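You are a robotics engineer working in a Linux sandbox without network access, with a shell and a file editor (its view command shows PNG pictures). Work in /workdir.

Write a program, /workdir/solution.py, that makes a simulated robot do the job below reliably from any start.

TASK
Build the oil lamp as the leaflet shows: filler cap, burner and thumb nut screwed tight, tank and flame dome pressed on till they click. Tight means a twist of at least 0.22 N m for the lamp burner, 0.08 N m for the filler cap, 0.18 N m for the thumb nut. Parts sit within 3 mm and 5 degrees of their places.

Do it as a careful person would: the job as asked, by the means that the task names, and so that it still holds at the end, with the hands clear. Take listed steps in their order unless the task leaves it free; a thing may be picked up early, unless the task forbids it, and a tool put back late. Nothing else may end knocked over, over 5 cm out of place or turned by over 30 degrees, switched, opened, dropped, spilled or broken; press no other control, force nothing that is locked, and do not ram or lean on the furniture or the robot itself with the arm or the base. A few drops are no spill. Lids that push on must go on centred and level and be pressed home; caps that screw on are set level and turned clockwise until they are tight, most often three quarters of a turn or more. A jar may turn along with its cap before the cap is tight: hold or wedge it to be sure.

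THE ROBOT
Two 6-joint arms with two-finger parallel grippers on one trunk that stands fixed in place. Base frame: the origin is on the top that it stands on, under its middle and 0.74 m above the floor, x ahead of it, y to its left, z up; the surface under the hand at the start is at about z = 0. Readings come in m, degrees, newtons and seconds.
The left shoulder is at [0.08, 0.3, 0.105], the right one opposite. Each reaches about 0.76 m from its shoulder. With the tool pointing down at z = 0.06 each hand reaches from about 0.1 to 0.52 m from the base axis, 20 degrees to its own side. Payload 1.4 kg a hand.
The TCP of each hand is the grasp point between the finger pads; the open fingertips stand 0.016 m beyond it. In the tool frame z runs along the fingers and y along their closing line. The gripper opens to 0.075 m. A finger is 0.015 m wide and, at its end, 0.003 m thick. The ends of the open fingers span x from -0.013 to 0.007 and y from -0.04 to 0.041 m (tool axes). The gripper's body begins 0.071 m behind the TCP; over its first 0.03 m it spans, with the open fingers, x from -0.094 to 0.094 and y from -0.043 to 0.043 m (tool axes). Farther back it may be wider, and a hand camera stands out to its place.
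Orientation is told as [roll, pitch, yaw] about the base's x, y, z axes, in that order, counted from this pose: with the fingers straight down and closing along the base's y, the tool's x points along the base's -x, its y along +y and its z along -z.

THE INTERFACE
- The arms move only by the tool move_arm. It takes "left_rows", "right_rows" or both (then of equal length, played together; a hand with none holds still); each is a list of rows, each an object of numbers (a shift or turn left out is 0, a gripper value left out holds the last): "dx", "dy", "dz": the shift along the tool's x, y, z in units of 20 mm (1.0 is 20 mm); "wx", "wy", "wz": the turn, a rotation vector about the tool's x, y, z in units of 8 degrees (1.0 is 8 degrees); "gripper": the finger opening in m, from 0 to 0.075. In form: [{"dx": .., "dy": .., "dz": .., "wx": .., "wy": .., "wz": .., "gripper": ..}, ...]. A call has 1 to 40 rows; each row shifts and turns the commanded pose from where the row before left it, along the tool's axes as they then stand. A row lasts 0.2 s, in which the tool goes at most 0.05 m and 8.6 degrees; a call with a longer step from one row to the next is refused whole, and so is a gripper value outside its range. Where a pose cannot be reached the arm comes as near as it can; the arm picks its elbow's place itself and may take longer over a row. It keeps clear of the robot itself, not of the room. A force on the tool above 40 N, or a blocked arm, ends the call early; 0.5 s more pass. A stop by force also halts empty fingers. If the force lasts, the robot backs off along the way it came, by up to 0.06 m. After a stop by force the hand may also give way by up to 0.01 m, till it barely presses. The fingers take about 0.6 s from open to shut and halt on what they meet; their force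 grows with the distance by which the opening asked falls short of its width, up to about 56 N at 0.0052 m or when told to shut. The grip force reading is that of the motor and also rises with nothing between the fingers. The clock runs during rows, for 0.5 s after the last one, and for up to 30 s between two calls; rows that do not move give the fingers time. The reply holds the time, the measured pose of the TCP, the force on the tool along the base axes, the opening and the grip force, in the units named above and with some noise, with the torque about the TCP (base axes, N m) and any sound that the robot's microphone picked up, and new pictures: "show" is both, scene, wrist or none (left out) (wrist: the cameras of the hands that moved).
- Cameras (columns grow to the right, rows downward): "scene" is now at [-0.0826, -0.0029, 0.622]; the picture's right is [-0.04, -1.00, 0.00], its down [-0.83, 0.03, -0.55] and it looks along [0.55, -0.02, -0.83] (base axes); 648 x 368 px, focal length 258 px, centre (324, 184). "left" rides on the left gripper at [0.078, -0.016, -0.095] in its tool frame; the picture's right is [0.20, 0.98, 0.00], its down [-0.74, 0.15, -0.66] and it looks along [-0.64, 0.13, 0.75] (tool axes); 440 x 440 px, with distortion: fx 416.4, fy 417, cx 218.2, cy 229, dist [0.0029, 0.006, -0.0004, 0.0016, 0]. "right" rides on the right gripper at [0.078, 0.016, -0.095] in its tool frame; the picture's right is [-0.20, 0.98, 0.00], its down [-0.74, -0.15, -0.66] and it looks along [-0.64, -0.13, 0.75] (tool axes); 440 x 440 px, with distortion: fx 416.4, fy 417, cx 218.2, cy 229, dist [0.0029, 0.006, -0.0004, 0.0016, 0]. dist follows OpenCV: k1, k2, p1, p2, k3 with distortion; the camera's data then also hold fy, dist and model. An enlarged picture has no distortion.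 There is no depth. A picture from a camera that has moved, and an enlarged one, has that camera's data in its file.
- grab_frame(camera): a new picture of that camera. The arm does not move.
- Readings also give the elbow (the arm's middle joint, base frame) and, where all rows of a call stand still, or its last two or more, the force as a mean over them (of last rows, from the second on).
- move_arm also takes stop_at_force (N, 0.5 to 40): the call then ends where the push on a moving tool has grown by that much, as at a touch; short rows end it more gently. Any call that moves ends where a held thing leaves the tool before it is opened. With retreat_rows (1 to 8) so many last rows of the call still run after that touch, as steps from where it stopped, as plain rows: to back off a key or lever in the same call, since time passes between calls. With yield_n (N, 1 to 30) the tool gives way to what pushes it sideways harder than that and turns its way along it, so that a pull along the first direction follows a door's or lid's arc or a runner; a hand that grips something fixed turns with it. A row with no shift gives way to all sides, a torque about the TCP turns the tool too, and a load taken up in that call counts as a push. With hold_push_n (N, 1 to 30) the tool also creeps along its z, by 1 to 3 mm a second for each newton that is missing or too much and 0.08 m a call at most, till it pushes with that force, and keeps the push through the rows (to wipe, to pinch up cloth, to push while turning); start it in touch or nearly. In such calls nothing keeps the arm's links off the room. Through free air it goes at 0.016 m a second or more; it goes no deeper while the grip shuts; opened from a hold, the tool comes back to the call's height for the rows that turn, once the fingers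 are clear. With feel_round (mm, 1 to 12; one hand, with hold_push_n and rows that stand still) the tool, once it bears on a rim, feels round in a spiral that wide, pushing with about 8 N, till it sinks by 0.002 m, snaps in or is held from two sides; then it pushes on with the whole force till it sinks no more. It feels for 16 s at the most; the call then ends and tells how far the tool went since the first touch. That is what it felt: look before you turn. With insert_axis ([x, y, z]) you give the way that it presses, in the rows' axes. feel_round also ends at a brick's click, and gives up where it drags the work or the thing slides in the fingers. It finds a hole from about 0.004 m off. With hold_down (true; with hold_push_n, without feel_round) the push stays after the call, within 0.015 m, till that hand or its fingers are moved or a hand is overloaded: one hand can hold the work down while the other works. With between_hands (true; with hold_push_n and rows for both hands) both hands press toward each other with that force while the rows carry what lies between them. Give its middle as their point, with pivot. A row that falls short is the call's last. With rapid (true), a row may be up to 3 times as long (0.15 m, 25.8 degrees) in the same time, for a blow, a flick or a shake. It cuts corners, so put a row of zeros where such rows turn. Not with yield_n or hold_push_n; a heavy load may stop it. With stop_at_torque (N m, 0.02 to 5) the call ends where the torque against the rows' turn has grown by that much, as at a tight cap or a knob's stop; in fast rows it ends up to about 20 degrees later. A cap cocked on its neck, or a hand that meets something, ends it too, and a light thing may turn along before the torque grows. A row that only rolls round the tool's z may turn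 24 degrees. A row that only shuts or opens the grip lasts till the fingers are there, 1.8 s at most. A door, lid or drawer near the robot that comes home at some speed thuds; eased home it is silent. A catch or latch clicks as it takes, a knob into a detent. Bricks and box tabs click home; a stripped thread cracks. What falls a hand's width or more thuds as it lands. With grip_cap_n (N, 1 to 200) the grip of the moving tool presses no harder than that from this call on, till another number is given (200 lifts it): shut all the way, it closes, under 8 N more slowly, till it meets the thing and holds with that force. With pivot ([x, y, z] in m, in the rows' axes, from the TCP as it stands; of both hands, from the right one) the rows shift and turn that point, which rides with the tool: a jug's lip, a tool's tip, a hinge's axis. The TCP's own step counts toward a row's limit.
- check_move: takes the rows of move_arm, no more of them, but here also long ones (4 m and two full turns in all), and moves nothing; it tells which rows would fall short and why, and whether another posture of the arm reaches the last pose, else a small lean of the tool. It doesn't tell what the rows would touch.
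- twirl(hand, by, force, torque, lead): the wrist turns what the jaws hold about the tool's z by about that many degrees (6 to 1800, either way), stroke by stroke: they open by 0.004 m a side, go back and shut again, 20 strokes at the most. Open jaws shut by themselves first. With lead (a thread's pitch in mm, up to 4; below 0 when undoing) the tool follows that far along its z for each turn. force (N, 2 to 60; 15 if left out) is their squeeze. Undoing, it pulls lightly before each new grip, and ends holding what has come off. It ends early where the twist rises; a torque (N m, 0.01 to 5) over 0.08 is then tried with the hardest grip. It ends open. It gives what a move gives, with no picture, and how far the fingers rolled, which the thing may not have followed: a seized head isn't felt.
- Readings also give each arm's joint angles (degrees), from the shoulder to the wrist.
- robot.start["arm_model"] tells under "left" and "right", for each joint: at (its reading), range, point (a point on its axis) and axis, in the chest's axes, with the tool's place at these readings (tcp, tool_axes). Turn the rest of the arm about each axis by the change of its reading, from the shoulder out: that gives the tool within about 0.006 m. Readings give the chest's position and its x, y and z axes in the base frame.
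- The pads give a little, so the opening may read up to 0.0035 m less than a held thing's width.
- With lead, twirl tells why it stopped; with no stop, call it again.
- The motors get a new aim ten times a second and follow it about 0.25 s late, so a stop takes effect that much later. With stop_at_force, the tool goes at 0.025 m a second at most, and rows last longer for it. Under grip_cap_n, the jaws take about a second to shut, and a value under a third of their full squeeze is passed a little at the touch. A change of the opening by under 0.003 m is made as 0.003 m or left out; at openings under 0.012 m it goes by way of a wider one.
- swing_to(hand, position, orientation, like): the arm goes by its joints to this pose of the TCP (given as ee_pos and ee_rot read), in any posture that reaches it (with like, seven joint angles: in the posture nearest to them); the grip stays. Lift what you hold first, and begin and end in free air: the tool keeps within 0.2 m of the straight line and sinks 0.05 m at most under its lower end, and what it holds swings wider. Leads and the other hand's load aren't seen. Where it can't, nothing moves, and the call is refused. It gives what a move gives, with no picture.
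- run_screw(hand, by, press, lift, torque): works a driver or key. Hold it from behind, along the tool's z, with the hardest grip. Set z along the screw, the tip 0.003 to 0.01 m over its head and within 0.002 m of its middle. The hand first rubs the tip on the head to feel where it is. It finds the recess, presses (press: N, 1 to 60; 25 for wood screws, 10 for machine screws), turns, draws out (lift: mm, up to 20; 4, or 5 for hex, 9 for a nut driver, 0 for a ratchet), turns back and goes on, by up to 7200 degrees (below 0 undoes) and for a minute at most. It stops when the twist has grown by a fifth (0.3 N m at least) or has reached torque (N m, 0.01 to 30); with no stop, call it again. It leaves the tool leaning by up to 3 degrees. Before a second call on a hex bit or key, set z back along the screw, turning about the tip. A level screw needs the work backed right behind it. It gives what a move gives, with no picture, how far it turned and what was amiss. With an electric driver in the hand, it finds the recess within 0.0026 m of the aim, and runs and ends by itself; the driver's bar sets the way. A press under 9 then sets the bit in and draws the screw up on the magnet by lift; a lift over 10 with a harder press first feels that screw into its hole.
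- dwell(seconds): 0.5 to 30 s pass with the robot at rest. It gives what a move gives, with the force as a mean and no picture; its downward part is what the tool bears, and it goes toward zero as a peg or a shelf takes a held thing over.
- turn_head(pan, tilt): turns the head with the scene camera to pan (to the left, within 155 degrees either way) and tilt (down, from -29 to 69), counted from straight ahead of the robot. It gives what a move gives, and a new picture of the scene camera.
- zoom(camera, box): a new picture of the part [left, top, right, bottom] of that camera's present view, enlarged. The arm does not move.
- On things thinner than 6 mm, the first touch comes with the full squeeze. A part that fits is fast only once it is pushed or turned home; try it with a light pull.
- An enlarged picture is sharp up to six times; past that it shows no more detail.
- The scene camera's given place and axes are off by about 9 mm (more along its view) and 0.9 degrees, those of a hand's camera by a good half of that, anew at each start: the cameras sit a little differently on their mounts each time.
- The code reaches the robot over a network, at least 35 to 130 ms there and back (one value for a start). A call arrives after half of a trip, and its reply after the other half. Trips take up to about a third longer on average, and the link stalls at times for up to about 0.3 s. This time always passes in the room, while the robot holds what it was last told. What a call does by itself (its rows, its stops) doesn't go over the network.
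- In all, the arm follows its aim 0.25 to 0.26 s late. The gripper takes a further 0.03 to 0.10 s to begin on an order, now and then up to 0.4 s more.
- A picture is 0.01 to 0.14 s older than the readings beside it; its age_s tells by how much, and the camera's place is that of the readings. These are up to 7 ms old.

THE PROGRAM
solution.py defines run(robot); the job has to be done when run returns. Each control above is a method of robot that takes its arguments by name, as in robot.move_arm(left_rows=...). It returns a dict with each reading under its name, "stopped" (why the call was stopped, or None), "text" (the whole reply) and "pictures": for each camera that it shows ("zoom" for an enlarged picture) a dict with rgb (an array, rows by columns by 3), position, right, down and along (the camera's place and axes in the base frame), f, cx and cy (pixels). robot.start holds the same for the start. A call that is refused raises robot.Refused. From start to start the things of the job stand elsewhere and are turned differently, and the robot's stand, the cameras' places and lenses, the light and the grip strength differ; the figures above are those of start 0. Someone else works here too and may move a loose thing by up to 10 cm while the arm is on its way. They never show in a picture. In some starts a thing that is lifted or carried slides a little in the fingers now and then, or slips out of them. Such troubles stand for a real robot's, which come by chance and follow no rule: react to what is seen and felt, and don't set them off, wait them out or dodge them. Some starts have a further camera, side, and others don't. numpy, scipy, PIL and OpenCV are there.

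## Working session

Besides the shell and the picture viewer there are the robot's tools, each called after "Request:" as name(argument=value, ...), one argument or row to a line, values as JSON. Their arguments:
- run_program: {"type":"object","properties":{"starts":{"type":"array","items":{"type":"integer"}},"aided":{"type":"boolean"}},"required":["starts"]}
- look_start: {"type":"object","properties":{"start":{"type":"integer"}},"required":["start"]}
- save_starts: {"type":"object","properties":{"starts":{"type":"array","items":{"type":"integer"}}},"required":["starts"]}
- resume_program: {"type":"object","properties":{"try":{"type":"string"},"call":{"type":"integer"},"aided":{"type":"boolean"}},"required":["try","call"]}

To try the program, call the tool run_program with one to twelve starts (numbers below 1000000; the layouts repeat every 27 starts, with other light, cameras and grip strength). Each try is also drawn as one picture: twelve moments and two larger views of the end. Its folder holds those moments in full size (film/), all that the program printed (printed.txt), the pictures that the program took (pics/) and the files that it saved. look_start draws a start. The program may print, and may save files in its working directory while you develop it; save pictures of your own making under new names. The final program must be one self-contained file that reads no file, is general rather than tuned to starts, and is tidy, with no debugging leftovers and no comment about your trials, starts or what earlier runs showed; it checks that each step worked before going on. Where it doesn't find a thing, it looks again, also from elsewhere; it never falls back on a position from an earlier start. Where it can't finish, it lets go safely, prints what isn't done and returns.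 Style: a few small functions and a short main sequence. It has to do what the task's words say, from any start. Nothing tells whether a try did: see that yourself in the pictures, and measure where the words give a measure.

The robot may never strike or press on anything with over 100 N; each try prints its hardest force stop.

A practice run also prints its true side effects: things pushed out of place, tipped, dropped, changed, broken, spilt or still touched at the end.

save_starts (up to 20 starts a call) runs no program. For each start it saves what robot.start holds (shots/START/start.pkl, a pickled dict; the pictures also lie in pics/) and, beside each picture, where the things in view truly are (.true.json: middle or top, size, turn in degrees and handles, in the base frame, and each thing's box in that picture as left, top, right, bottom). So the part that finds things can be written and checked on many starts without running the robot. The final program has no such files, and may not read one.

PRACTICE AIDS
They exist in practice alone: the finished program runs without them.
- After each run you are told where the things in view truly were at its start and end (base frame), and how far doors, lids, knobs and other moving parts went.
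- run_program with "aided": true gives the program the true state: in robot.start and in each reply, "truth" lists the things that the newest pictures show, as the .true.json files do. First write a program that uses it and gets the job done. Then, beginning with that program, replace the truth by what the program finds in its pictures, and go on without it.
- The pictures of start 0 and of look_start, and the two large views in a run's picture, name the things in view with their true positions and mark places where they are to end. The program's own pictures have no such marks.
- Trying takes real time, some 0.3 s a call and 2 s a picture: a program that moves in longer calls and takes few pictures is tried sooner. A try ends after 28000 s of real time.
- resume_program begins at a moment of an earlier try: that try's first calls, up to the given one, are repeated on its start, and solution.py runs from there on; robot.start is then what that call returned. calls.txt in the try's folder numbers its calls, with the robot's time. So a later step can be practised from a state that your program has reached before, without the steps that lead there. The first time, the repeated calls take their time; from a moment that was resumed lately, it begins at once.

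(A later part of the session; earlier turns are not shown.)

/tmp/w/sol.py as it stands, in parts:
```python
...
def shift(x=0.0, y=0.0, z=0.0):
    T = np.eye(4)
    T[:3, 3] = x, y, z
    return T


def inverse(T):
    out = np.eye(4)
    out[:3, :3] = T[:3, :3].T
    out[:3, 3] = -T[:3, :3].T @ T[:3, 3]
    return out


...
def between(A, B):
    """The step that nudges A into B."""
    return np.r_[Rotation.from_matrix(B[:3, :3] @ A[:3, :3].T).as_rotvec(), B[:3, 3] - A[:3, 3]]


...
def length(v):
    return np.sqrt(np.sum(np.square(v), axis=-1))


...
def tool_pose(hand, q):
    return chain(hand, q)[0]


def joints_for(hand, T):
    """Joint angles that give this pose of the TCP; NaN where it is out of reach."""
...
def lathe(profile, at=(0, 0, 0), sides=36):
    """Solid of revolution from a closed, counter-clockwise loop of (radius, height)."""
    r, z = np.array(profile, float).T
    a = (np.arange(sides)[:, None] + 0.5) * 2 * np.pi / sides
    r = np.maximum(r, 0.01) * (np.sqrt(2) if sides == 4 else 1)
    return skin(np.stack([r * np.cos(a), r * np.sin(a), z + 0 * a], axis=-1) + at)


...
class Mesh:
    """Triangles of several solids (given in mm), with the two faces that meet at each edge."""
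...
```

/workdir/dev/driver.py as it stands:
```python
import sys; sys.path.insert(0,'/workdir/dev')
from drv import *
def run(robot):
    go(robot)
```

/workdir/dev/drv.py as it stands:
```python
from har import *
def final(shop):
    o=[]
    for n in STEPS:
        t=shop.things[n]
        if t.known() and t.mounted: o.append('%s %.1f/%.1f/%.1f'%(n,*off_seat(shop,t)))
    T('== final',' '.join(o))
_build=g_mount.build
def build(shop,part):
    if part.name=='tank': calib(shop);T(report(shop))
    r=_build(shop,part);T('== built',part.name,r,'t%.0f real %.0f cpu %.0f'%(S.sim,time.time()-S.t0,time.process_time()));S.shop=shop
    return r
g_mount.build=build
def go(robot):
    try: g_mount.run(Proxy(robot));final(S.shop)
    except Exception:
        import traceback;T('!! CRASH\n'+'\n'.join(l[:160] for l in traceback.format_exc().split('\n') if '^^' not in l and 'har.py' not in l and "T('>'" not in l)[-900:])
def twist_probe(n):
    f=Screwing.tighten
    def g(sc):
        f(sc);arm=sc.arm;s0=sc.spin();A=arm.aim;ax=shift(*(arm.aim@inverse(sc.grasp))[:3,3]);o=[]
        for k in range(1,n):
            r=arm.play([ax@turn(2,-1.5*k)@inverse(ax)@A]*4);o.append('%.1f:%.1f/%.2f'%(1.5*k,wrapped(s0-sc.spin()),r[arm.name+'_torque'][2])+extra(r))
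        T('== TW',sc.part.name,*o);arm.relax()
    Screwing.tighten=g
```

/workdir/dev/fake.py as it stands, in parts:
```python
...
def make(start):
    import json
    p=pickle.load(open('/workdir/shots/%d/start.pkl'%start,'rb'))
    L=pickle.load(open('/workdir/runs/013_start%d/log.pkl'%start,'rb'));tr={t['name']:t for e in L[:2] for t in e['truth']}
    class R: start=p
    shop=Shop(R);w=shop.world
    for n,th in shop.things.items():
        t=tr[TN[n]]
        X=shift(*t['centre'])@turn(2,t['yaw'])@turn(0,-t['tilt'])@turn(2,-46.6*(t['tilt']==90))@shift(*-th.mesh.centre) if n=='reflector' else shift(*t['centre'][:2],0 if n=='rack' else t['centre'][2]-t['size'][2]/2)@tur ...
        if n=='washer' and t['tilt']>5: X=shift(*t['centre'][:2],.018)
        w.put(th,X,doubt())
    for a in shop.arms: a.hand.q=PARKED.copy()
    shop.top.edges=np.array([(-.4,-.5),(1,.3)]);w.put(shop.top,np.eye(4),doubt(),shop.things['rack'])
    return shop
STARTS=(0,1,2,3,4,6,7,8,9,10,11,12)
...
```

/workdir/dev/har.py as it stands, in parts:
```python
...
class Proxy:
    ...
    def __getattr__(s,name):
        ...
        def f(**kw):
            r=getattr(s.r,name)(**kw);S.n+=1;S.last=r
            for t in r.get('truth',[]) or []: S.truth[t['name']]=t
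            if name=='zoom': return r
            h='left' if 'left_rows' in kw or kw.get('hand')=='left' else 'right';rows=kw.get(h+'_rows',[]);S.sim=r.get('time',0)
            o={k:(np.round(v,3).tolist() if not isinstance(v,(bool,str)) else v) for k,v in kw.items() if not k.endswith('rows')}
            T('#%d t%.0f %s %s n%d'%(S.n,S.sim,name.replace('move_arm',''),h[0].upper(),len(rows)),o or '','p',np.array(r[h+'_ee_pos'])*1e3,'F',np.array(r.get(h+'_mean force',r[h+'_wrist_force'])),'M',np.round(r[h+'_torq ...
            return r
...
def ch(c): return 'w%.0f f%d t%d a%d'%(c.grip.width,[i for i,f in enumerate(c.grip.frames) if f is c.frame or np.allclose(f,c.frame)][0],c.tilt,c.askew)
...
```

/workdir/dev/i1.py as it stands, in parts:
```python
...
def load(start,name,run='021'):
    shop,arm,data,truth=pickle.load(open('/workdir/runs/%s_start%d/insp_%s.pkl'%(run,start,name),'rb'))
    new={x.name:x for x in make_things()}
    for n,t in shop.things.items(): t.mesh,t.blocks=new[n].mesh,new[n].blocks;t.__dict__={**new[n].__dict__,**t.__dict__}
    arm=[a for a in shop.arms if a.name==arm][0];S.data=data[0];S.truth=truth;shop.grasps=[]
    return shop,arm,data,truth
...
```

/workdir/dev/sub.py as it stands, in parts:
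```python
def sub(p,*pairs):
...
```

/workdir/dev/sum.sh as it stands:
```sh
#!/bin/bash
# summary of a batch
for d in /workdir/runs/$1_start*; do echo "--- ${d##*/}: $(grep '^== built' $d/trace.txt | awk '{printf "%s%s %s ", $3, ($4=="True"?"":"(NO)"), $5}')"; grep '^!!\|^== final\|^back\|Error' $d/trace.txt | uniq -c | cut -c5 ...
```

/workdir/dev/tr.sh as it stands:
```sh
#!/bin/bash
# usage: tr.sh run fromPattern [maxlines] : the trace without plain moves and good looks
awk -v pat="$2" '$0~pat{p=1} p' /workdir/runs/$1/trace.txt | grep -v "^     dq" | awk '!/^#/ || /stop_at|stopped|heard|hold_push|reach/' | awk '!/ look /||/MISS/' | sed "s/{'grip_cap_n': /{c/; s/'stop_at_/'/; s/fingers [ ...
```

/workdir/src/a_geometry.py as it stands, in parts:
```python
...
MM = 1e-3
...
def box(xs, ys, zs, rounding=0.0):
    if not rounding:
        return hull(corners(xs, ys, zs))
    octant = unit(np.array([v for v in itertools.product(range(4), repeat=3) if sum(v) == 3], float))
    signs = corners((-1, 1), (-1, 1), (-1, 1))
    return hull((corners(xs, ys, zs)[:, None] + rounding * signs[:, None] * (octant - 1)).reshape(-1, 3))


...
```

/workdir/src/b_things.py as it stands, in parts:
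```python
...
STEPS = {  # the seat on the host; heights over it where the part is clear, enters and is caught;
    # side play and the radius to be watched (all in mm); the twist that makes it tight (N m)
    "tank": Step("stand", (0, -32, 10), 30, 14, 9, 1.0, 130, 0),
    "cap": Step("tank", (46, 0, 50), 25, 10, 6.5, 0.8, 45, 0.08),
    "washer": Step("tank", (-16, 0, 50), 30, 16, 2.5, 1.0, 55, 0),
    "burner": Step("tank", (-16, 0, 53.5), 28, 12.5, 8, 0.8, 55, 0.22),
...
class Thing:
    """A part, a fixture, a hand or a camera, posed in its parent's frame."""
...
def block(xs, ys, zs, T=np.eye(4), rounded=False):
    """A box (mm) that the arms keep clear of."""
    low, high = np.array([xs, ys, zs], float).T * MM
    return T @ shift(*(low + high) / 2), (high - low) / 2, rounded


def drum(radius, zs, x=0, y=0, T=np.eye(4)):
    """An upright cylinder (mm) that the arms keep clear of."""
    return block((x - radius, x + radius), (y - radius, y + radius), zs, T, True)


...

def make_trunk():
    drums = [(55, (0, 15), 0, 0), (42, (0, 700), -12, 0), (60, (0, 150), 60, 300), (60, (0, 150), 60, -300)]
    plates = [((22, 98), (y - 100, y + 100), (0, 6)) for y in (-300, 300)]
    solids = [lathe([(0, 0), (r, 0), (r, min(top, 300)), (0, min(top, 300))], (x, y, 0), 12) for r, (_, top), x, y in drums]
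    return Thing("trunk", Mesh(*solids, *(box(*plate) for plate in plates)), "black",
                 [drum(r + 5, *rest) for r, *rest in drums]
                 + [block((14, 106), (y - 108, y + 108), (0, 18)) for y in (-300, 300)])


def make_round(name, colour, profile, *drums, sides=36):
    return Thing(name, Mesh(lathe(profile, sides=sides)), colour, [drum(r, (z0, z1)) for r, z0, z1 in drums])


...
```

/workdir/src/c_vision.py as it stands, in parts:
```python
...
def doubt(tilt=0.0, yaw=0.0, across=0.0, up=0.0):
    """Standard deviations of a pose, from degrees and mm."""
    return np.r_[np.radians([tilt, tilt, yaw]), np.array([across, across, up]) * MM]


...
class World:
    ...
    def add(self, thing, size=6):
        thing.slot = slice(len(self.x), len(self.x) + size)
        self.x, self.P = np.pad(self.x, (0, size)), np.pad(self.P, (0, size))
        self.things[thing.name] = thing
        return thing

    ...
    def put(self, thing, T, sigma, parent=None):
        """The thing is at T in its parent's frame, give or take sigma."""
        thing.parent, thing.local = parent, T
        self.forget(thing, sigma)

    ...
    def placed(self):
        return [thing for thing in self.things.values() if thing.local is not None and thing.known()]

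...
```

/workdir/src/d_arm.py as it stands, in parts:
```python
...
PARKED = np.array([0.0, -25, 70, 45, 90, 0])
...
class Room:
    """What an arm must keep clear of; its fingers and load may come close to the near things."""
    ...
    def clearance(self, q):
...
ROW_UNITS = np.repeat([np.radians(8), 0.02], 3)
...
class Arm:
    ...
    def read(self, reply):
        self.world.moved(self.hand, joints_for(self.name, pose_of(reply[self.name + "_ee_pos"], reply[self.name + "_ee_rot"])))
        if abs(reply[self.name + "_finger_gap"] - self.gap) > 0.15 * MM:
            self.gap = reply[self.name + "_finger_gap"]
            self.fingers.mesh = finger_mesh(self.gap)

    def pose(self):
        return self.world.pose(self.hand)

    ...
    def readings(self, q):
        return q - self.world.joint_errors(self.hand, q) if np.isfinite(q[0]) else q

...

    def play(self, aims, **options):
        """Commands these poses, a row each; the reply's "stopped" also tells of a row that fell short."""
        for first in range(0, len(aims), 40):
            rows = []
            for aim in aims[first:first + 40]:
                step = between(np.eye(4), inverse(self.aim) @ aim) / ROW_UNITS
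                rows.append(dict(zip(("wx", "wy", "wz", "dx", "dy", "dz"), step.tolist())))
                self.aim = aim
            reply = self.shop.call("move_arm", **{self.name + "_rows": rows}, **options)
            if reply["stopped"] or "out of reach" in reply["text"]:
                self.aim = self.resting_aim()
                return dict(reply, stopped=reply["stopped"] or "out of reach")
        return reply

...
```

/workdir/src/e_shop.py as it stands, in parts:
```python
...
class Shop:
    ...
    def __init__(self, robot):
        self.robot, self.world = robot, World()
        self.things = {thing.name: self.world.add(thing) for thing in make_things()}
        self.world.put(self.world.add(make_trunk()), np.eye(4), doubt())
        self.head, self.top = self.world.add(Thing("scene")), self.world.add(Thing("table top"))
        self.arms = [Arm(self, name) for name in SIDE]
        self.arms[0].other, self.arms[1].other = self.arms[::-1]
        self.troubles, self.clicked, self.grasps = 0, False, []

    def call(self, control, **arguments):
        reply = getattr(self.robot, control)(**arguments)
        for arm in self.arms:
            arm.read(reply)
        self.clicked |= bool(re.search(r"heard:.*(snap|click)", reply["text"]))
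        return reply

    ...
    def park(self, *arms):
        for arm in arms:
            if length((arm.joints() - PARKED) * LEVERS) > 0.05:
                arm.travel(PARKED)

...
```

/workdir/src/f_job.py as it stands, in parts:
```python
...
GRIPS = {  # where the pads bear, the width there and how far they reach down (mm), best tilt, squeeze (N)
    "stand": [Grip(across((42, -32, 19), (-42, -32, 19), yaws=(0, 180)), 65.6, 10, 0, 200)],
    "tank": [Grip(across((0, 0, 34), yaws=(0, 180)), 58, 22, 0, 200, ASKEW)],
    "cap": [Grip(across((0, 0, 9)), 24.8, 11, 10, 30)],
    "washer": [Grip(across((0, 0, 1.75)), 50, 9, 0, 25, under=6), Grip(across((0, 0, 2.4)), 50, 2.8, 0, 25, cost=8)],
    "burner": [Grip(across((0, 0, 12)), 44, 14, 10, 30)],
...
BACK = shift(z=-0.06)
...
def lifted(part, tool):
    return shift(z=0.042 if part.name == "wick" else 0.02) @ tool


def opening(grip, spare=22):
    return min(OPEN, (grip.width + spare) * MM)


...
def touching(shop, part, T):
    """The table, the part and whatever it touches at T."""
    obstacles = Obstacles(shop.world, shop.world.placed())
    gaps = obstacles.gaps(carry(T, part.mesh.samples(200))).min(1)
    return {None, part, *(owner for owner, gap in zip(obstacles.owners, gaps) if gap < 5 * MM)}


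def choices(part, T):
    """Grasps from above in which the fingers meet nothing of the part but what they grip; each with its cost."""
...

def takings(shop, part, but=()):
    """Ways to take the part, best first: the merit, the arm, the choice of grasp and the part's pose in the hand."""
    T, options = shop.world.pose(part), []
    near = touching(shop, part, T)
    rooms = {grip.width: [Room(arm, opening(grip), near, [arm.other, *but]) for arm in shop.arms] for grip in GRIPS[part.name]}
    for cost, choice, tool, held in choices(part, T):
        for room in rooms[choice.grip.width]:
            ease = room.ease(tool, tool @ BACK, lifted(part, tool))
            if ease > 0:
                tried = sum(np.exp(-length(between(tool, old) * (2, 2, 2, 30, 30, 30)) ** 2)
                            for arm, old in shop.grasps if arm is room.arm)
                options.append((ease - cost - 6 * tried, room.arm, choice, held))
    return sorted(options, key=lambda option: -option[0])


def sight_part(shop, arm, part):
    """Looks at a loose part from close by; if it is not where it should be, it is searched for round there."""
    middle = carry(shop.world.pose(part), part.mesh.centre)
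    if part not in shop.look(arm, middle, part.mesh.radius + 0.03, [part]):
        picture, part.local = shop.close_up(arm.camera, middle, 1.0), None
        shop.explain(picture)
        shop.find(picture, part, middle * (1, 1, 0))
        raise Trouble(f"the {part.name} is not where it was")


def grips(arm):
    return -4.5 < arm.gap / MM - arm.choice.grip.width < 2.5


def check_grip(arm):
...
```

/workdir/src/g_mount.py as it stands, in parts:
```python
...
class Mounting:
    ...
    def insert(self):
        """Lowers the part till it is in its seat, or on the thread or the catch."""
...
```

View /tmp/w/o.png

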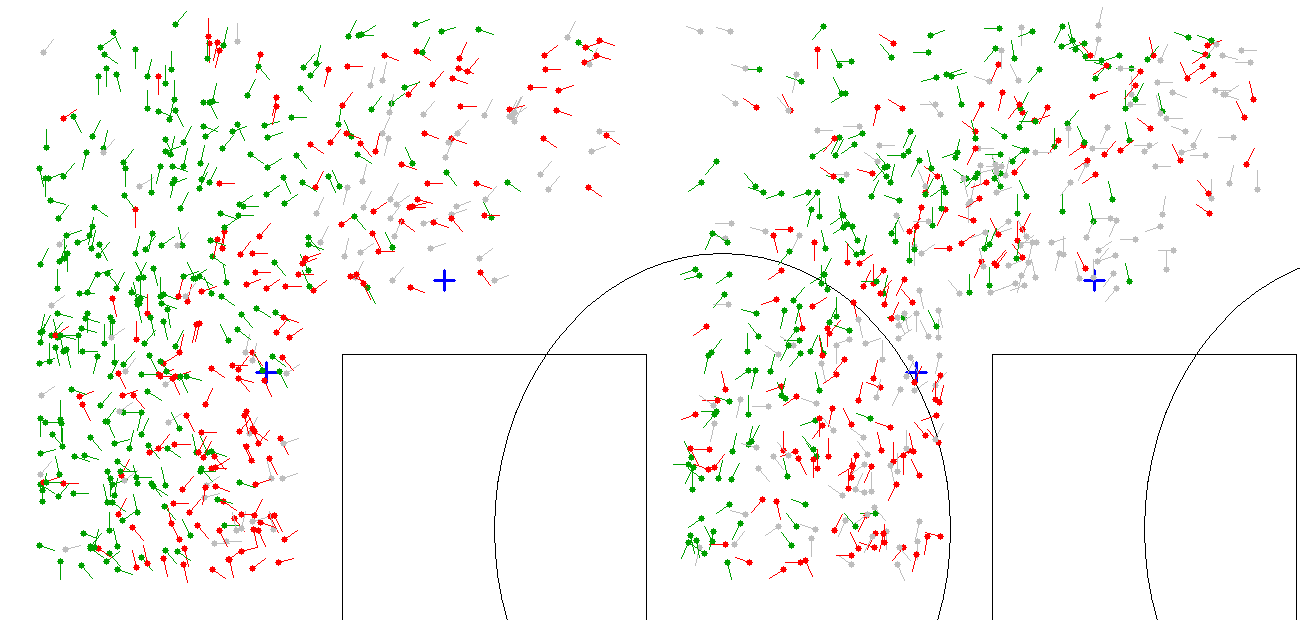

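```bash
cd /tmp/w; cat > t36.py <<'EOF'
import sys; sys.path.insert(0,'/workdir/dev')
from har import *
rows=pickle.load(open('body_rows.pkl','rb'))
nf=2*len(FINGER_BALLS)
G={'tip':[j for j in range(nf) if FINGER_BALLS[j%(nf//2),2]>-.02],'rear':[j for j in range(nf) if FINGER_BALLS[j%(nf//2),2]<-.02],'body':range(nf,nf+8),'stalk':range(nf+8,nf+12),'motor':[nf+12,nf+13],'upper':[nf+14,nf+15],'fore':range(nf+16,nf+20),'wrist':[nf+20,nf+21]}
for a in('left','right'):
    R=[r for r in rows if r[0]==a];lab=np.array([r[1] for r in R]);print(a,len(R),lab.sum())
    F={}
    for b,N in enumerate(['foot','col','base','plate']):
        for g,js in G.items(): F[N+' '+g]=np.array([r[4][b][list(js)].min() for r in R])*1e3
    low={k:np.sort(v[lab==0])[:4].round() for k,v in F.items()}
    for k in F:
        if low[k][0]<25: print('  ',k,low[k],'explains',(F[k][lab==1]<low[k][1]+4).sum())
    ex=np.any([F[k]<low[k][1]+4 for k in F if low[k][0]<25],axis=0);print(' explained',ex[lab==1].mean())
    for i in np.flatnonzero((lab==0))[:0]: pass
    for r,i in zip(R,range(len(R))):
        if r[1]==0 and r[2][2,3]<.025 and min(F['plate tip'][i],F['base rear'][i])<8: print('  ok',r[5][:2]*1e3,'q',r[3].round(),{k:round(v[i]) for k,v in F.items() if v[i]<15})
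EOF
python3 t36.py
```

```text
left 505 122
   foot stalk [14. 14. 16. 17.] explains 4
   col body [17. 21. 29. 29.] explains 2
   col stalk [-32. -20. -14. -11.] explains 2
   col motor [14. 24. 26. 26.] explains 2
   col fore [-50. -47. -43. -41.] explains 2
   col wrist [-17. -16. -15. -14.] explains 4
   base tip [15. 20. 23. 25.] explains 0
   base rear [-11. -10. -10.  -8.] explains 6
   base body [-4.  4.  5.  6.] explains 8
   base stalk [-12.  -5.  -4.  -2.] explains 0
   base motor [-5.  0.  2.  4.] explains 2
   plate tip [-1.  1.  4.  5.] explains 2
   plate rear [23. 30. 30. 31.] explains 4
   plate stalk [21. 28. 29. 33.] explains 1
 explained 0.21311475409836064
  ok [  94.3 -183.6] q [ 77.  41.  76.  49.  52. -68.] {'base rear': 10, 'plate tip': 4}
  ok [  94.4 -179.1] q [ 71.  42.  84.  47.  57. 103.] {'plate tip': -1}
  ok [  76.7 -164.7] q [ 78.  38.  82.  55.  75. 108.] {'base stalk': 15, 'plate tip': 8}
  ok [ 135.4 -243.6] q [ 75.  42.  79.  24.  60. -35.] {'base rear': 3, 'plate tip': 12}
  ok [ 112.5 -206.7] q [ 76.  48.  63.  57.  53. -70.] {'base rear': 0, 'plate tip': 11}
  ok [ 155.9 -216.5] q [80. 40. 76. 33. 92.  4.] {'base rear': 7}
  ok [ 126.8 -215.6] q [ 76.  35.  88.  24.  62. -36.] {'plate tip': 7}
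  ok [  89.9 -148.9] q [ 87.  42.  70.  59.  84. -33.] {'col fore': -1, 'base rear': 6}
  ok [ 127.7 -239.2] q [ 70.  60.  49.  64.  59. 102.] {'base tip': 15, 'base stalk': -12, 'plate tip': 5}
  ok [ 130.  -174.1] q [81. 40. 74. 47. 87. -8.] {'base rear': 5}
  ok [ 121.1 -213.4] q [ 70.  52.  65.  57.  58. 101.] {'base stalk': 2, 'plate tip': 1}
  ok [  96.3 -152.1] q [ 86.  41.  71.  59.  80. -49.] {'col fore': 4, 'base rear': 5}
  ok [ 128.2 -172.8] q [81. 39. 76. 45. 87. -8.] {'base rear': 7}
  ok [ 114.8 -162.6] q [ 84.  46.  63.  62.  83. -36.] {'col fore': 8, 'base rear': 8, 'base body': 13}
  ok [ 136.6 -196.4] q [ 77.  52.  54.  66.  65. -71.] {'base rear': 3}
  ok [  94.3 -153.8] q [ 87.  45.  64.  63.  85. -33.] {'col fore': -5, 'base rear': 0, 'base body': 8, 'base motor': 13}
  ok [  51.2 -141. ] q [ 92.  42.  70.  60.  88. -13.] {'col fore': -25, 'base rear': 8}
  ok [ 168.5 -236. ] q [ 75.  45.  70.  34.  74. -25.] {'base rear': 6}
  ok [ 165.8 -262.3] q [ 73.  51.  61.  37.  61. -39.] {'base rear': 4}
  ok [ 128.6 -168.1] q [ 82.  46.  63.  59.  85. -23.] {'base rear': 7}
  ok [ 103.3 -172.4] q [ 84.  41.  73.  51.  79. -35.] {'col fore': 14, 'base rear': 5}
right 481 148
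   foot rear [12. 17. 21. 21.] explains 1
   col rear [-6. -0.  4.  7.] explains 2
   col body [-10.  -7.  -6.  -5.] explains 4
   col stalk [ 8. 22. 25. 34.] explains 0
   col motor [-41. -40. -35. -34.] explains 2
   col fore [-14.  -8.  -3.  -1.] explains 2
   col wrist [-52. -43. -35. -34.] explains 2
   base tip [ 4.  6. 12. 14.] explains 1
   base rear [-2. -1. -1. -0.] explains 14
   base body [0. 2. 4. 5.] explains 11
   base stalk [-23. -20. -19. -15.] explains 4
   base wrist [16. 17. 20. 23.] explains 2
   plate tip [1. 1. 1. 4.] explains 1
   plate rear [19. 19. 21. 22.] explains 1
 explained 0.20945945945945946
  ok [ 111.2 -171.5] q [ 35.  -7. 144.  58.  74.  48.] {'plate tip': 4}
  ok [ 113.7 -236.3] q [ 34. -20. 148.  61.  87.  19.] {'base tip': 4, 'base rear': 7, 'base stalk': -19, 'plate tip': 1}
  ok [ 121.9 -199.3] q [ 13.  -0. 146.  60.  68.  38.] {'plate tip': 1}
  ok [ 118.8 -206.3] q [ 24. -10. 146.  60.  78.  37.] {'plate tip': 5}
  ok [ 112.8 -199.4] q [ 29.   8. 138.  64.  74.  25.] {'plate tip': 1}
  ok [ 111.3 -194.2] q [ 35.  -6. 142.  60.  79.  34.] {'plate tip': 4}
```

```bash
cd /workdir; cat > /tmp/w/p4.py <<'EOF'
import sys; sys.path.insert(0,'/workdir/dev')
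from sub import sub
sub('b_things.py',
(("def make_trunk():","def make_round"),
'''def make_trunk():
    drums = [(55, (0, 15), 0, 0), (42, (0, 700), -12, 0), (60, (0, 150), 60, 300), (60, (0, 150), 60, -300)]
    solids = [lathe([(0, 0), (r, 0), (r, min(top, 300)), (0, min(top, 300))], (x, y, 0), 12) for r, (_, top), x, y in drums]
    return Thing("trunk", Mesh(*solids), "black", [drum(r + 5, *rest) for r, *rest in drums])


def make_plates():
    plates = [((22, 98), (y - 100, y + 100), (0, 6)) for y in (-300, 300)]
    return Thing("base plates", Mesh(*(box(*plate) for plate in plates)), "black", [block(*plate) for plate in plates])


'''))
sub('e_shop.py',("        self.world.put(self.world.add(make_trunk()), np.eye(4), doubt())\n",
"        for thing in (make_trunk(), make_plates()):\n            self.world.put(self.world.add(thing), np.eye(4), doubt())\n"))
sub('d_arm.py',
(("    def play(self, aims","            if reply[\"stopped\"] or \"out of reach\""),
'''    def rows(self, aims):
        """The robot's argument for going from the present aim through these."""
        steps = [between(np.eye(4), inverse(a) @ b) / ROW_UNITS for a, b in zip([self.aim, *aims], aims)]
        return {self.name + "_rows": [dict(zip(("wx", "wy", "wz", "dx", "dy", "dz"), step.tolist())) for step in steps]}

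    def admits(self, *poses):
        """Whether the robot lets the arm come from the front to these poses close to its own body."""
        first, *others = (self.readings(joints_for(self.name, T)) for T in poses)
        front = first * (0.7, 1, 1, 1, 1, 1)
        way = [*np.linspace(self.hand.q, front, 4)[1:], *np.linspace(front, first, 4)[1:], *others]
        return "fall short" not in self.shop.robot.check_move(**self.rows([tool_pose(self.name, q) for q in way]))["text"]

    def play(self, aims, **options):
        """Commands these poses, a row each; the reply's "stopped" also tells of a row that fell short."""
        for first in range(0, len(aims), 40):
            rows, self.aim = self.rows(aims[first:first + 40]), aims[:first + 40][-1]
            reply = self.shop.call("move_arm", **rows, **options)
'''))
sub('f_job.py',
(("def takings(shop","def sight_part"),
'''def takings(shop, part, but=()):
    """Ways to take the part, best first: the merit, the arm, the choice of grasp and the part's pose in the hand."""
    T, trunk, options, kept = shop.world.pose(part), shop.world.things["trunk"], [], []
    near, grasps = touching(shop, part, T), list(choices(part, T))
    for arm, grip in itertools.product(shop.arms, GRIPS[part.name]):
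        room = Room(arm, opening(grip), near, [arm.other, trunk, *but])
        body = Room(arm, opening(grip), [None], [arm.other, *(thing for thing in shop.world.placed() if thing is not trunk)])
        for cost, choice, tool, held in grasps:
            ease = room.ease(tool, tool @ BACK, lifted(part, tool)) if choice.grip is grip else 0
            if ease > 0:
                cramped = max(25 - min(body.clearance(joints_for(arm.name, pose)) for pose in (tool, tool @ BACK)) / MM, 0)
                tried = sum(np.exp(-length(between(tool, old) * (2, 2, 2, 30, 30, 30)) ** 2)
                            for other, old in shop.grasps if other is arm)
                options.append((ease - cost - 6 * tried - cramped / 4, arm, choice, held, tool, cramped))
    for rank, (*option, tool, cramped) in enumerate(sorted(options, key=lambda option: -option[0])):
        if not cramped or (len(kept) < 15 and rank < 150 and cramped < 55 and admitted(shop, option[1], option[2].grip, tool)):
            kept.append(option)
    return kept


def admitted(shop, arm, grip, tool):
    """Asks the robot about a grasp close to its body, with a little to spare on the way down."""
    shop.park(*shop.arms)
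    if abs(arm.gap - opening(grip)) > 4 * MM:
        arm.grip(opening(grip))
    return arm.admits(tool @ BACK, tool @ shift(z=-0.03), tool, shift(z=-0.003) @ tool)


'''))
s=open('/workdir/dev/fake.py').read().replace("    class R: start=p\n","    class R:\n        start=p\n        check_move=lambda **k:{'text':''}\n").replace("    for a in shop.arms: a.hand.q=PARKED.copy()\n","    for a in shop.arms: a.hand.q=PARKED.copy();a.grip=lambda *a:None\n    shop.park=lambda *a:None\n");open('/workdir/dev/fake.py','w').write(s)
s=open('/workdir/dev/har.py').read().replace("            if name=='zoom': return r\n","            if name in('zoom','check_move'): return r\n")
s+='''_adm=f_job.admitted
def admitted(shop,arm,grip,tool):
    r=_adm(shop,arm,grip,tool);T('  ask',arm.name[0],r);return r
f_job.admitted=admitted
'''
open('/workdir/dev/har.py','w').write(s)
EOF
python3 /tmp/w/p4.py; cd /tmp/w; cat > t37.py <<'EOF'
import sys; sys.path.insert(0,'/workdir/dev')
from f3 import *
n_=[0]
def adm(*a): n_[0]+=1;return True
f_job.admitted=adm
for s in STARTS:
    shop=make(s);o=[]
    for n in ('stand',*STEPS):
        n_[0]=0;t=time.time();W=takings(shop,shop.things[n])
        if n_[0] or len(W)<10: o.append('%s %d/%d %s'%(n,n_[0],len(W),W and '%.1f %s %s'%(W[0][0],W[0][1].name[0],ch(W[0][2]))))
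    print(s,'; '.join(o))
EOF
OMP_NUM_THREADS=1 python3 t37.py
```

```text
0 nut 15/15 10.6 l w26 f5 t35 a0
1 tank 3/40 14.1 l w58 f0 t0 a0; collar 2/221 15.0 l w58 f13 t15 a0
2 tank 1/62 14.7 r w58 f1 t0 a0; cap 2/180 15.0 r w25 f5 t10 a0; wick 2/139 15.0 r w9 f7 t25 a0; reflector 11/14 -0.7 r w6 f20 t0 a-20; nut 9/19 12.8 r w26 f1 t35 a0
3 reflector 0/4 1.0 l w16 f0 t85 a10
4 tank 3/59 14.1 l w58 f0 t0 a0; nut 3/281 15.0 l w26 f9 t30 a0
6 stand 3/29 15.0 l w66 f0 t0 a0; nut 14/35 11.9 l w26 f20 t35 a0
7 collar 1/171 15.0 l w58 f6 t15 a0; nut 15/15 -0.6 r w26 f6 t0 a0; chimney 3/43 14.6 l w40 f17 t40 a0
8 collar 1/123 15.0 r w58 f1 t15 a0; reflector 1/127 6.0 l w6 f6 t0 a0
9 cap 1/173 15.0 r w25 f15 t10 a0
10 washer 2/15 1.0 l w50 f11 t30 a0; burner 14/15 10.0 l w44 f11 t35 a0; collar 15/15 6.7 r w58 f7 t0 a0; dome 1/150 15.0 r w36 f7 t15 a0; reflector 0/7 7.8 l w16 f0 t85 a0
11 tank 1/60 14.6 l w58 f0 t0 a0; dome 3/101 15.0 r w36 f23 t15 a0; chimney 5/28 12.0 r w40 f2 t40 a0
12 tank 1/58 13.7 l w58 f0 t0 a0; burner 1/137 15.0 r w44 f8 t10 a0
```

```bash
cd /workdir; cp dev/driver.py solution.py; cp -r src bak/src_027
```

```text
(no output)
```

Request:
run_program(
  starts=[3,6,7,10,11,12],
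  aided=true,
)

```text
start 3: the program ran to its end; ended at 1843 s after 1057 calls; force stops 0; side effects: none; picture: runs/027_start3/film.png
truly, at the start (base frame, m): lamp stand middle [0.357, 0.254, 0.106], turned 114.0 degrees; cork washer middle [0.404, 0.442, 0.016], turned -88.0 degrees; chimney collar middle [0.267, -0.03, 0.01], turned -67.0 degrees; glass chimney middle [0.442, -0.1, 0.08], turned 166.0 degrees; oil tank middle [0.146, 0.455, 0.033], turned 170.0 degrees; lamp burner middle [0.336, 0.101, 0.022], turned 170.0 degrees; flame dome middle [0.304, -0.109, 0.02], turned 120.0 degrees; filler cap middle [0.383, 0.001, 0.008], turned -126.0 degrees; thumb nut middle [0.231, -0.185, 0.007], turned -46.0 degrees; leaflet middle [0.612, 0.079, 0.133], turned -89.0 degrees
truly, at the end (base frame, m): lamp stand middle [0.217, 0.029, 0.106], turned -129.0 degrees; cork washer middle [0.203, 0.06, 0.062], turned 161.0 degrees; chimney collar middle [0.202, 0.06, 0.092], turned 0.0 degrees; glass chimney middle [0.202, 0.061, 0.166], turned -169.0 degrees; tin reflector middle [0.263, 0.013, 0.147], turned -129.0 degrees; oil tank middle [0.192, 0.048, 0.043], turned -129.0 degrees; lamp burner middle [0.202, 0.061, 0.086], turned -67.0 degrees; flame dome middle [0.202, 0.061, 0.108], turned -163.0 degrees; filler cap middle [0.163, 0.012, 0.068], turned -110.0 degrees; thumb nut middle [0.274, 0.003, 0.207], turned -69.0 degrees

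start 6: the program ran to its end; ended at 2168 s after 1212 calls; force stops 0; side effects: none; picture: runs/027_start6/film.png
truly, at the start (base frame, m): lamp stand middle [0.182, 0.107, 0.106], turned -86.0 degrees; cork washer middle [0.405, 0.325, 0.02], turned -90.0 degrees; lamp wick middle [0.405, 0.395, 0.06], turned -90.0 degrees; chimney collar middle [0.347, 0.017, 0.01], turned -15.0 degrees; glass chimney middle [0.438, -0.222, 0.08], turned 28.0 degrees; tin reflector middle [0.524, 0.393, 0.016], turned -160.0 degrees; oil tank middle [0.503, 0.204, 0.033], turned -168.0 degrees; lamp burner middle [0.327, 0.223, 0.022], turned 27.0 degrees; flame dome middle [0.198, -0.127, 0.02], turned 7.0 degrees; filler cap middle [0.309, -0.243, 0.008], turned 117.0 degrees; thumb nut middle [0.164, -0.223, 0.007], turned -83.0 degrees; leaflet middle [0.634, -0.122, 0.133], turned -93.0 degrees
truly, at the end (base frame, m): lamp stand middle [0.199, 0.094, 0.106], turned -112.0 degrees; cork washer middle [0.177, 0.122, 0.062], turned 76.0 degrees; lamp wick middle [0.177, 0.121, 0.066], turned 149.0 degrees; chimney collar middle [0.176, 0.12, 0.092], turned -27.0 degrees; glass chimney middle [0.175, 0.121, 0.166], turned 78.0 degrees; tin reflector middle [0.248, 0.091, 0.147], turned -113.0 degrees; oil tank middle [0.17, 0.106, 0.043], turned -113.0 degrees; flame dome middle [0.177, 0.12, 0.108], turned -46.0 degrees; filler cap middle [0.152, 0.063, 0.068], turned -93.0 degrees; thumb nut middle [0.262, 0.085, 0.207], turned -19.0 degrees

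start 7: the program ran to its end; ended at 1676 s after 997 calls; force stops 0; side effects: none; picture: runs/027_start7/film.png
truly, at the start (base frame, m): lamp stand middle [0.366, 0.074, 0.106], turned 170.0 degrees; cork washer middle [0.355, 0.275, 0.02], turned -90.0 degrees; lamp wick middle [0.355, 0.345, 0.06], turned -90.0 degrees; chimney collar middle [0.215, 0.218, 0.01], turned -74.0 degrees; glass chimney middle [0.099, -0.121, 0.08], turned -25.0 degrees; tin reflector middle [0.268, 0.476, 0.016], turned -54.0 degrees; oil tank middle [0.486, 0.259, 0.033], turned 169.0 degrees; lamp burner middle [0.343, -0.069, 0.022], turned -53.0 degrees; flame dome middle [0.423, -0.163, 0.02], turned 17.0 degrees; filler cap middle [0.381, -0.217, 0.008], turned 90.0 degrees; thumb nut middle [0.114, -0.227, 0.007], turned -85.0 degrees; leaflet middle [0.603, -0.075, 0.133], turned -88.0 degrees
truly, at the end (base frame, m): lamp stand middle [0.275, 0.079, 0.106], turned -118.0 degrees; cork washer middle [0.254, 0.108, 0.062], turned -147.0 degrees; lamp wick middle [0.254, 0.109, 0.066], turned 175.0 degrees; chimney collar middle [0.253, 0.107, 0.092], turned -10.0 degrees; glass chimney middle [0.252, 0.108, 0.166], turned 55.0 degrees; tin reflector middle [0.323, 0.072, 0.147], turned -118.0 degrees; oil tank middle [0.247, 0.094, 0.043], turned -118.0 degrees; lamp burner middle [0.255, 0.108, 0.086], turned 20.0 degrees; flame dome middle [0.255, 0.108, 0.108], turned 64.0 degrees; filler cap middle [0.226, 0.053, 0.068], turned 107.0 degrees; thumb nut middle [0.336, 0.065, 0.207], turned -102.0 degrees

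start 10: the program ran to its end; ended at 726 s after 416 calls; force stops 0; side effects: none; picture: runs/027_start10/film.png
truly, at the start (base frame, m): lamp stand middle [0.37, 0.08, 0.106], turned -35.0 degrees; cork washer middle [0.598, 0.239, 0.01], turned -135.0 degrees; lamp wick middle [0.636, 0.276, 0.06], turned -135.0 degrees; chimney collar middle [0.171, -0.249, 0.01], turned -129.0 degrees; glass chimney middle [0.244, -0.055, 0.08], turned 23.0 degrees; tin reflector middle [0.584, 0.363, 0.016], turned -96.0 degrees; oil tank middle [0.395, 0.302, 0.033], turned 1.0 degrees; lamp burner middle [0.057, 0.074, 0.022], turned 63.0 degrees; flame dome middle [0.216, -0.176, 0.02], turned -121.0 degrees; filler cap middle [0.126, 0.022, 0.008], turned 145.0 degrees; thumb nut middle [0.174, 0.123, 0.007], turned -175.0 degrees; leaflet middle [0.452, -0.225, 0.133], turned -135.0 degrees
truly, at the end (base frame, m): lamp stand middle [0.267, -0.03, 0.106], turned -120.0 degrees; cork washer middle [0.598, 0.239, 0.01], turned -135.0 degrees; lamp wick middle [0.636, 0.276, 0.06], turned -135.0 degrees; chimney collar middle [0.171, -0.249, 0.01], turned -129.0 degrees; glass chimney middle [0.36, 0.438, 0.08], turned -162.0 degrees; tin reflector middle [0.584, 0.363, 0.016], turned -96.0 degrees; oil tank middle [0.24, -0.015, 0.043], turned -120.0 degrees; lamp burner middle [0.057, 0.074, 0.022], turned 63.0 degrees; flame dome middle [0.216, -0.176, 0.02], turned -121.0 degrees; filler cap middle [0.217, -0.055, 0.068], turned 80.0 degrees; thumb nut middle [0.174, 0.123, 0.007], turned -175.0 degrees

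start 11: the program ran to its end; ended at 1784 s after 1047 calls; force stops 0; side effects: none; picture: runs/027_start11/film.png
truly, at the start (base frame, m): lamp stand middle [0.303, -0.075, 0.106], turned -88.0 degrees; cork washer middle [0.405, 0.125, 0.02], turned -90.0 degrees; lamp wick middle [0.405, 0.195, 0.06], turned -90.0 degrees; chimney collar middle [0.344, -0.256, 0.01], turned 13.0 degrees; glass chimney middle [0.24, -0.387, 0.08], turned -89.0 degrees; tin reflector middle [0.535, 0.274, 0.016], turned -53.0 degrees; oil tank middle [0.162, 0.121, 0.033], turned -54.0 degrees; lamp burner middle [0.433, -0.272, 0.022], turned -158.0 degrees; flame dome middle [0.246, -0.279, 0.02], turned 68.0 degrees; filler cap middle [0.355, -0.458, 0.008], turned 108.0 degrees; thumb nut middle [0.479, 0.01, 0.007], turned 81.0 degrees; leaflet middle [0.632, -0.271, 0.133], turned -100.0 degrees
truly, at the end (base frame, m): lamp stand middle [0.286, -0.046, 0.106], turned -112.0 degrees; cork washer middle [0.262, -0.019, 0.062], turned -25.0 degrees; lamp wick middle [0.263, -0.019, 0.066], turned -87.0 degrees; chimney collar middle [0.263, -0.02, 0.092], turned -20.0 degrees; glass chimney middle [0.262, -0.02, 0.166], turned 4.0 degrees; tin reflector middle [0.335, -0.048, 0.147], turned -112.0 degrees; oil tank middle [0.257, -0.034, 0.043], turned -112.0 degrees; lamp burner middle [0.263, -0.02, 0.086], turned -34.0 degrees; flame dome middle [0.263, -0.02, 0.108], turned 76.0 degrees; filler cap middle [0.24, -0.077, 0.068], turned -129.0 degrees; thumb nut middle [0.349, -0.053, 0.207], turned 4.0 degrees

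start 12: the program ran to its end; ended at 1818 s after 1017 calls; force stops 0; side effects: none; picture: runs/027_start12/film.png
truly, at the start (base frame, m): lamp stand middle [0.391, -0.162, 0.106], turned 100.0 degrees; cork washer middle [0.405, 0.025, 0.02], turned -90.0 degrees; lamp wick middle [0.405, 0.095, 0.06], turned -90.0 degrees; chimney collar middle [0.206, -0.474, 0.01], turned 59.0 degrees; glass chimney middle [0.478, -0.485, 0.08], turned -134.0 degrees; tin reflector middle [0.29, 0.057, 0.016], turned 9.0 degrees; oil tank middle [0.146, 0.157, 0.033], turned 22.0 degrees; lamp burner middle [0.208, -0.215, 0.022], turned -29.0 degrees; flame dome middle [0.255, -0.304, 0.02], turned 29.0 degrees; filler cap middle [0.374, -0.327, 0.008], turned 175.0 degrees; thumb nut middle [0.438, -0.316, 0.007], turned -147.0 degrees; leaflet middle [0.651, -0.395, 0.133], turned -90.0 degrees
truly, at the end (base frame, m): lamp stand middle [0.184, -0.07, 0.106], turned -127.0 degrees; cork washer middle [0.167, -0.039, 0.062], turned -149.0 degrees; chimney collar middle [0.168, -0.04, 0.092], turned 135.0 degrees; glass chimney middle [0.478, -0.485, 0.08], turned -134.0 degrees; tin reflector middle [0.248, 0.17, 0.023], turned -138.0 degrees; oil tank middle [0.159, -0.052, 0.043], turned -127.0 degrees; flame dome middle [0.168, -0.039, 0.108], turned 127.0 degrees; filler cap middle [0.131, -0.088, 0.068], turned -69.0 degrees; thumb nut middle [0.438, -0.316, 0.007], turned -147.0 degrees
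```

```bash
cd /workdir; dev/sum.sh 027
```

```text
--- 027_start10: tank t245 cap t402 washer(NO) t711 
 12 !! washer: no way to move the washer
  1 !! not done: washer, burner, wick, collar, dome, reflector, nut, chimney
  1 == final tank 0.3/-0.3/0.7 cap 0.5/0.9/5.0
--- 027_start11: tank t208 cap t365 washer t536 burner t779 wick t927 collar t1000 dome t1094 reflector t1219 nut t1656 chimney t1772 
  2 !! washer: the left hand has no proper grip
  1 !! wick: the left arm was stopped: stopped in row 5 (left hand): the force on the tool changed by as much as was asked; the commanded pose now lies on the row's line, as far along as the tool 
  1 !! nut: the nut does not get tight
  1 !! chimney: the chimney does not show in its place
  1 !! the lamp is built
  1 == final tank 0.9/0.4/0.2 cap 0.0/0.6/0.5 washer 1.3/0.2/0.2 burner 0.2/0.6/0.3 wick 1.1/-0.1/0.3 collar 1.0/0.1/0.4 dome 0.6/-0.1/1.6 reflector 0.8/0.5/1.5 nut 0.5/1.0/1.4 chimney 0.4/1.0/0.3
--- 027_start12: tank t329 cap t562 washer t626 burner t924 wick t1045 collar t1185 dome t1312 reflector(NO) t1803 
  1 !! cap: the cap does not show in its place
  1 !! wick: the wick does not show in its place
  1 !! collar: the right arm was stopped: stopped in row 16 (right hand): the held thing left the tool; the commanded pose is now the measured one
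 10 !! reflector: the lamp is not where it was
  1 !! reflector: the left arm was stopped: stopped in row 13 (left hand): the held thing left the tool; the commanded pose is now the measured one
  1 !! reflector: the right arm was stopped: stopped in row 8 (right hand): the held thing left the tool; the commanded pose is now the measured one
  1 !! not done: reflector, nut, chimney
  1 == final tank 1.1/0.6/0.3 cap 0.1/0.6/0.7 washer 1.2/0.2/0.2 burner 0.2/0.6/0.6 wick 0.7/-0.3/0.3 collar 1.0/0.1/0.4 dome 0.2/-0.1/0.7
--- 027_start3: tank t309 cap t491 washer t610 burner t833 wick t987 collar t1068 dome t1145 reflector t1302 nut t1733 chimney t1818 
  1 !! washer: the left arm was stopped: stopped in row 3 (left hand): the force on the tool changed by as much as was asked; the commanded pose now lies on the row's line, as far along as the too
  1 !! wick: the left hand has no proper grip
  1 !! wick: the wick does not show in its place
  1 !! reflector: a pose is out of reach
  1 !! nut: the nut does not get tight
  1 !! the lamp is built
  1 == final tank 0.8/0.3/0.2 cap 0.2/0.6/0.0 washer 1.2/0.2/0.3 burner 0.3/0.7/0.4 wick 1.6/-0.1/0.9 collar 1.0/0.2/0.6 dome 0.1/-0.0/0.3 reflector 0.5/0.7/1.6 nut 0.5/0.7/0.7 chimney 1.2/1.2/1.2
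--- 027_start6: tank t346 cap t638 washer t760 burner t999 wick t1074 collar t1151 dome t1238 reflector t1336 nut t1803 chimney t2155 
  1 !! tank: the left hand has no proper grip
  1 !! washer: the left hand has no proper grip
  1 !! nut: the nut does not get tight
  6 !! chimney: the lamp is not where it was
  1 !! the lamp is built
  1 == final tank 0.8/0.6/0.6 cap 0.1/0.7/0.8 washer 1.2/0.2/0.6 burner 0.3/0.4/0.1 wick 0.5/-0.2/0.3 collar 2.6/0.2/0.4 dome 0.4/-0.1/0.2 reflector 0.3/0.3/1.0 nut 0.6/0.4/0.2 chimney 0.7/-0.8/0.
--- 027_start7: tank t261 cap t412 washer t481 burner t686 wick t760 collar t842 dome t939 reflector t1031 nut t1545 chimney t1655 
  1 !! tank: the tank does not show in its place
  1 !! nut: the right arm was stopped: out of reach
  1 !! nut: the nut does not get tight
  1 !! the lamp is built
  1 == final tank 0.7/0.2/0.1 cap 0.1/0.7/0.4 washer 1.1/0.3/0.7 burner 0.3/0.6/0.2 wick 0.7/-0.1/0.2 collar 1.1/0.5/0.5 dome 0.2/0.1/1.1 reflector 0.6/0.4/1.7 nut 0.7/0.7/0.6 chimney 1.4/0.3/0.8
```

```bash
cd /workdir; dev/tr.sh 027_start7 "^> mount nut" 400 130 | grep "< stroke\|< regrip\|^!!\|^>\|^==" | cut -c1-110 | head -64; echo; grep -B12 -A1 "^!! nut: the right arm" runs/027_start7/trace.txt | cut -c1-330 | tail -8
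```

```text
> mount nut (real 1076s)
> make_room nut (real 1082s)
> set_aside nut (real 1085s)
> take nut right w26 f0 t-15 a0 (real 1089s)
!! nut: the right arm was stopped: out of reach
> recover (real 1100s)
> mount nut (real 1122s)
> unload right (real 1122s)
> lay_down right (real 1123s)
> let_go right (real 1135s)
> mount nut (real 1142s)
> take nut right w26 f20 t35 a0 (real 1143s)
 < stroke (6.0, 0.29) (False, 35) level 7.02 off 0.2 7.2 0.3 true z 213.0 yaw -116
 < regrip () None level 7.11 off 0.2 7.1 0.3 true z 213.0 yaw -116
 < stroke (6.0, 0.29) (False, 84) level 6.64 off 0.2 7.1 0.3 true z 213.0 yaw 161
 < regrip () None level 7.05 off 0.2 7.1 0.3 true z 213.0 yaw 161
 < stroke (6.0, 0.29) (False, 89) level 6.55 off 0.2 7.1 0.3 true z 212.0 yaw 72
 < regrip () None level 6.79 off 0.2 6.8 0.2 true z 212.0 yaw 72
 < stroke (6.0, 0.29) (False, 89) level 6.30 off 0.2 6.8 0.2 true z 212.0 yaw -16
 < regrip () None level 6.77 off 0.2 6.8 0.0 true z 212.0 yaw -16
 < stroke (6.0, 0.29) (False, 90) level 6.27 off 0.2 6.8 0.0 true z 212.0 yaw -104
 < regrip () None level 6.30 off 0.2 6.3 0.1 true z 212.0 yaw -104
 < stroke (6.0, 0.29) (False, 89) level 5.80 off 0.2 6.3 0.1 true z 212.0 yaw 168
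 < regrip () None level 5.90 off 0.2 5.9 0.1 true z 212.0 yaw 168
 < stroke (6.0, 0.29) (False, 90) level 5.40 off 0.2 5.9 0.1 true z 211.0 yaw 79
 < regrip () None level 5.72 off 0.2 5.7 0.1 true z 211.0 yaw 80
 < stroke (6.0, 0.29) (False, 90) level 5.22 off 0.2 5.7 0.1 true z 211.0 yaw -8
 < regrip () None level 5.48 off 0.2 5.5 0.2 true z 211.0 yaw -8
 < stroke (6.0, 0.29) (False, 89) level 4.98 off 0.2 5.5 0.2 true z 211.0 yaw -96
 < regrip () None level 5.22 off 0.2 5.2 0.1 true z 211.0 yaw -96
 < stroke (6.0, 0.29) (False, 89) level 4.73 off 0.2 5.2 0.1 true z 211.0 yaw 175
 < regrip () None level 4.95 off 0.2 5.0 0.2 true z 211.0 yaw 175
 < stroke (6.0, 0.29) (False, 89) level 4.46 off 0.2 5.0 0.2 true z 210.0 yaw 86
 < regrip () None level 4.60 off 0.1 4.6 0.0 true z 210.0 yaw 86
 < stroke (6.0, 0.29) (False, 89) level 4.11 off 0.1 4.6 0.0 true z 210.0 yaw -4
 < regrip () None level 4.32 off 0.1 4.3 0.1 true z 210.0 yaw -4
 < stroke (6.0, 0.29) (False, 89) level 3.82 off 0.1 4.3 0.1 true z 210.0 yaw -93
 < regrip () None level 4.06 off 0.2 4.1 0.1 true z 210.0 yaw -93
 < stroke (6.0, 0.29) (False, 89) level 3.56 off 0.2 4.1 0.1 true z 210.0 yaw 177
 < regrip () None level 3.72 off 0.1 3.7 0.1 true z 210.0 yaw 176
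 < stroke (6.0, 0.29) (False, 90) level 3.22 off 0.1 3.7 0.1 true z 209.0 yaw 86
 < regrip () None level 3.78 off 0.2 3.8 0.1 true z 209.0 yaw 86
 < stroke (6.0, 0.29) (False, 89) level 3.28 off 0.2 3.8 0.1 true z 209.0 yaw -3
 < regrip () None level 3.30 off 0.2 3.3 0.0 true z 209.0 yaw -3
 < stroke (6.0, 0.29) (False, 89) level 2.80 off 0.2 3.3 0.0 true z 209.0 yaw -92
 < regrip () None level 3.41 off 0.1 3.4 0.1 true z 209.0 yaw -93
 < stroke (6.0, 0.29) (False, 89) level 2.92 off 0.1 3.4 0.1 true z 209.0 yaw 177
 < regrip () None level 2.76 off 0.1 2.8 0.3 true z 209.0 yaw 178
 < stroke (6.0, 0.29) (False, 89) level 2.27 off 0.1 2.8 0.3 true z 208.0 yaw 88
 < regrip () None level 2.56 off 0.1 2.6 0.0 true z 208.0 yaw 88
 < stroke (6.0, 0.29) (False, 89) level 2.07 off 0.1 2.6 0.0 true z 208.0 yaw -2
 < regrip () None level 2.53 off 0.1 2.5 0.1 true z 208.0 yaw -2
 < stroke (6.0, 0.29) (False, 89) level 2.03 off 0.1 2.5 0.1 true z 208.0 yaw -92
 < regrip () None level 2.02 off 0.1 2.0 0.1 true z 208.0 yaw -92
 < stroke (6.0, 0.29) (False, 89) level 1.52 off 0.1 2.0 0.1 true z 208.0 yaw 179
 < regrip () None level 1.78 off 0.1 1.8 0.1 true z 208.0 yaw 179
 < stroke (4.0, 0.29) (False, 91) level 1.28 off 0.1 1.8 0.1 true z 207.0 yaw 88
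!! nut: the nut does not get tight
> recover (real 1541s)
> recheck nut (real 1564s)
> mount nut (real 1570s)
> take nut left w26 f4 t40 a0 (real 1572s)
 < stroke (4.0, 0.29) (False, 44) level 1.16 off 1.8 1.4 1.9 true z 207.0 yaw 44
 < regrip () None level 1.81 off 0.1 1.8 0.9 true z 207.0 yaw 45

#622 t1072  R n4 {'stop_at_force': 15} p [ 112.6 -220.4   18.7] F [-0.1 -0.4  0.5] M [-0.05, 0.03, 0.03] g47.7/0 
#623 t1073  R n3  p [ 110.2 -221.1   16.1] F [ 1.1 -1.5  4.5] M [0.12, -0.07, -0.06] g47.7/0 
#624 t1074  R n3  p [ 110.3 -221.2   16.2] F [ 1.2 -2.   5.1] M [0.13, -0.01, -0.07] g47.7/0 
#625 t1075  R n3  p [ 110.9 -221.3   16.3] F [ 0.4 -1.1  4.4] M [0.09, -0.09, -0.04] g47.7/0 
#626 t1077  R n1 {'grip_cap_n': 30} p [ 110.9 -220.1   16. ] F [1.1 0.3 2.2] M [-0.01, 0.01, 0.04] g25.2/27 
#627 t1078  R n5  p [ 112.1 -219.5   21.6] F [-1.2 -0.4 -0.2] M [0.01, -0.04, 0.03] g25.2/27 right hand out of reach, approached as far as the arm can: row 2 (row 2: the arm would meet the robot's body; short by 0.005 m and 0.0 degrees)
!! nut: the right arm was stopped: out of reach
> recover (real 1100s)
```

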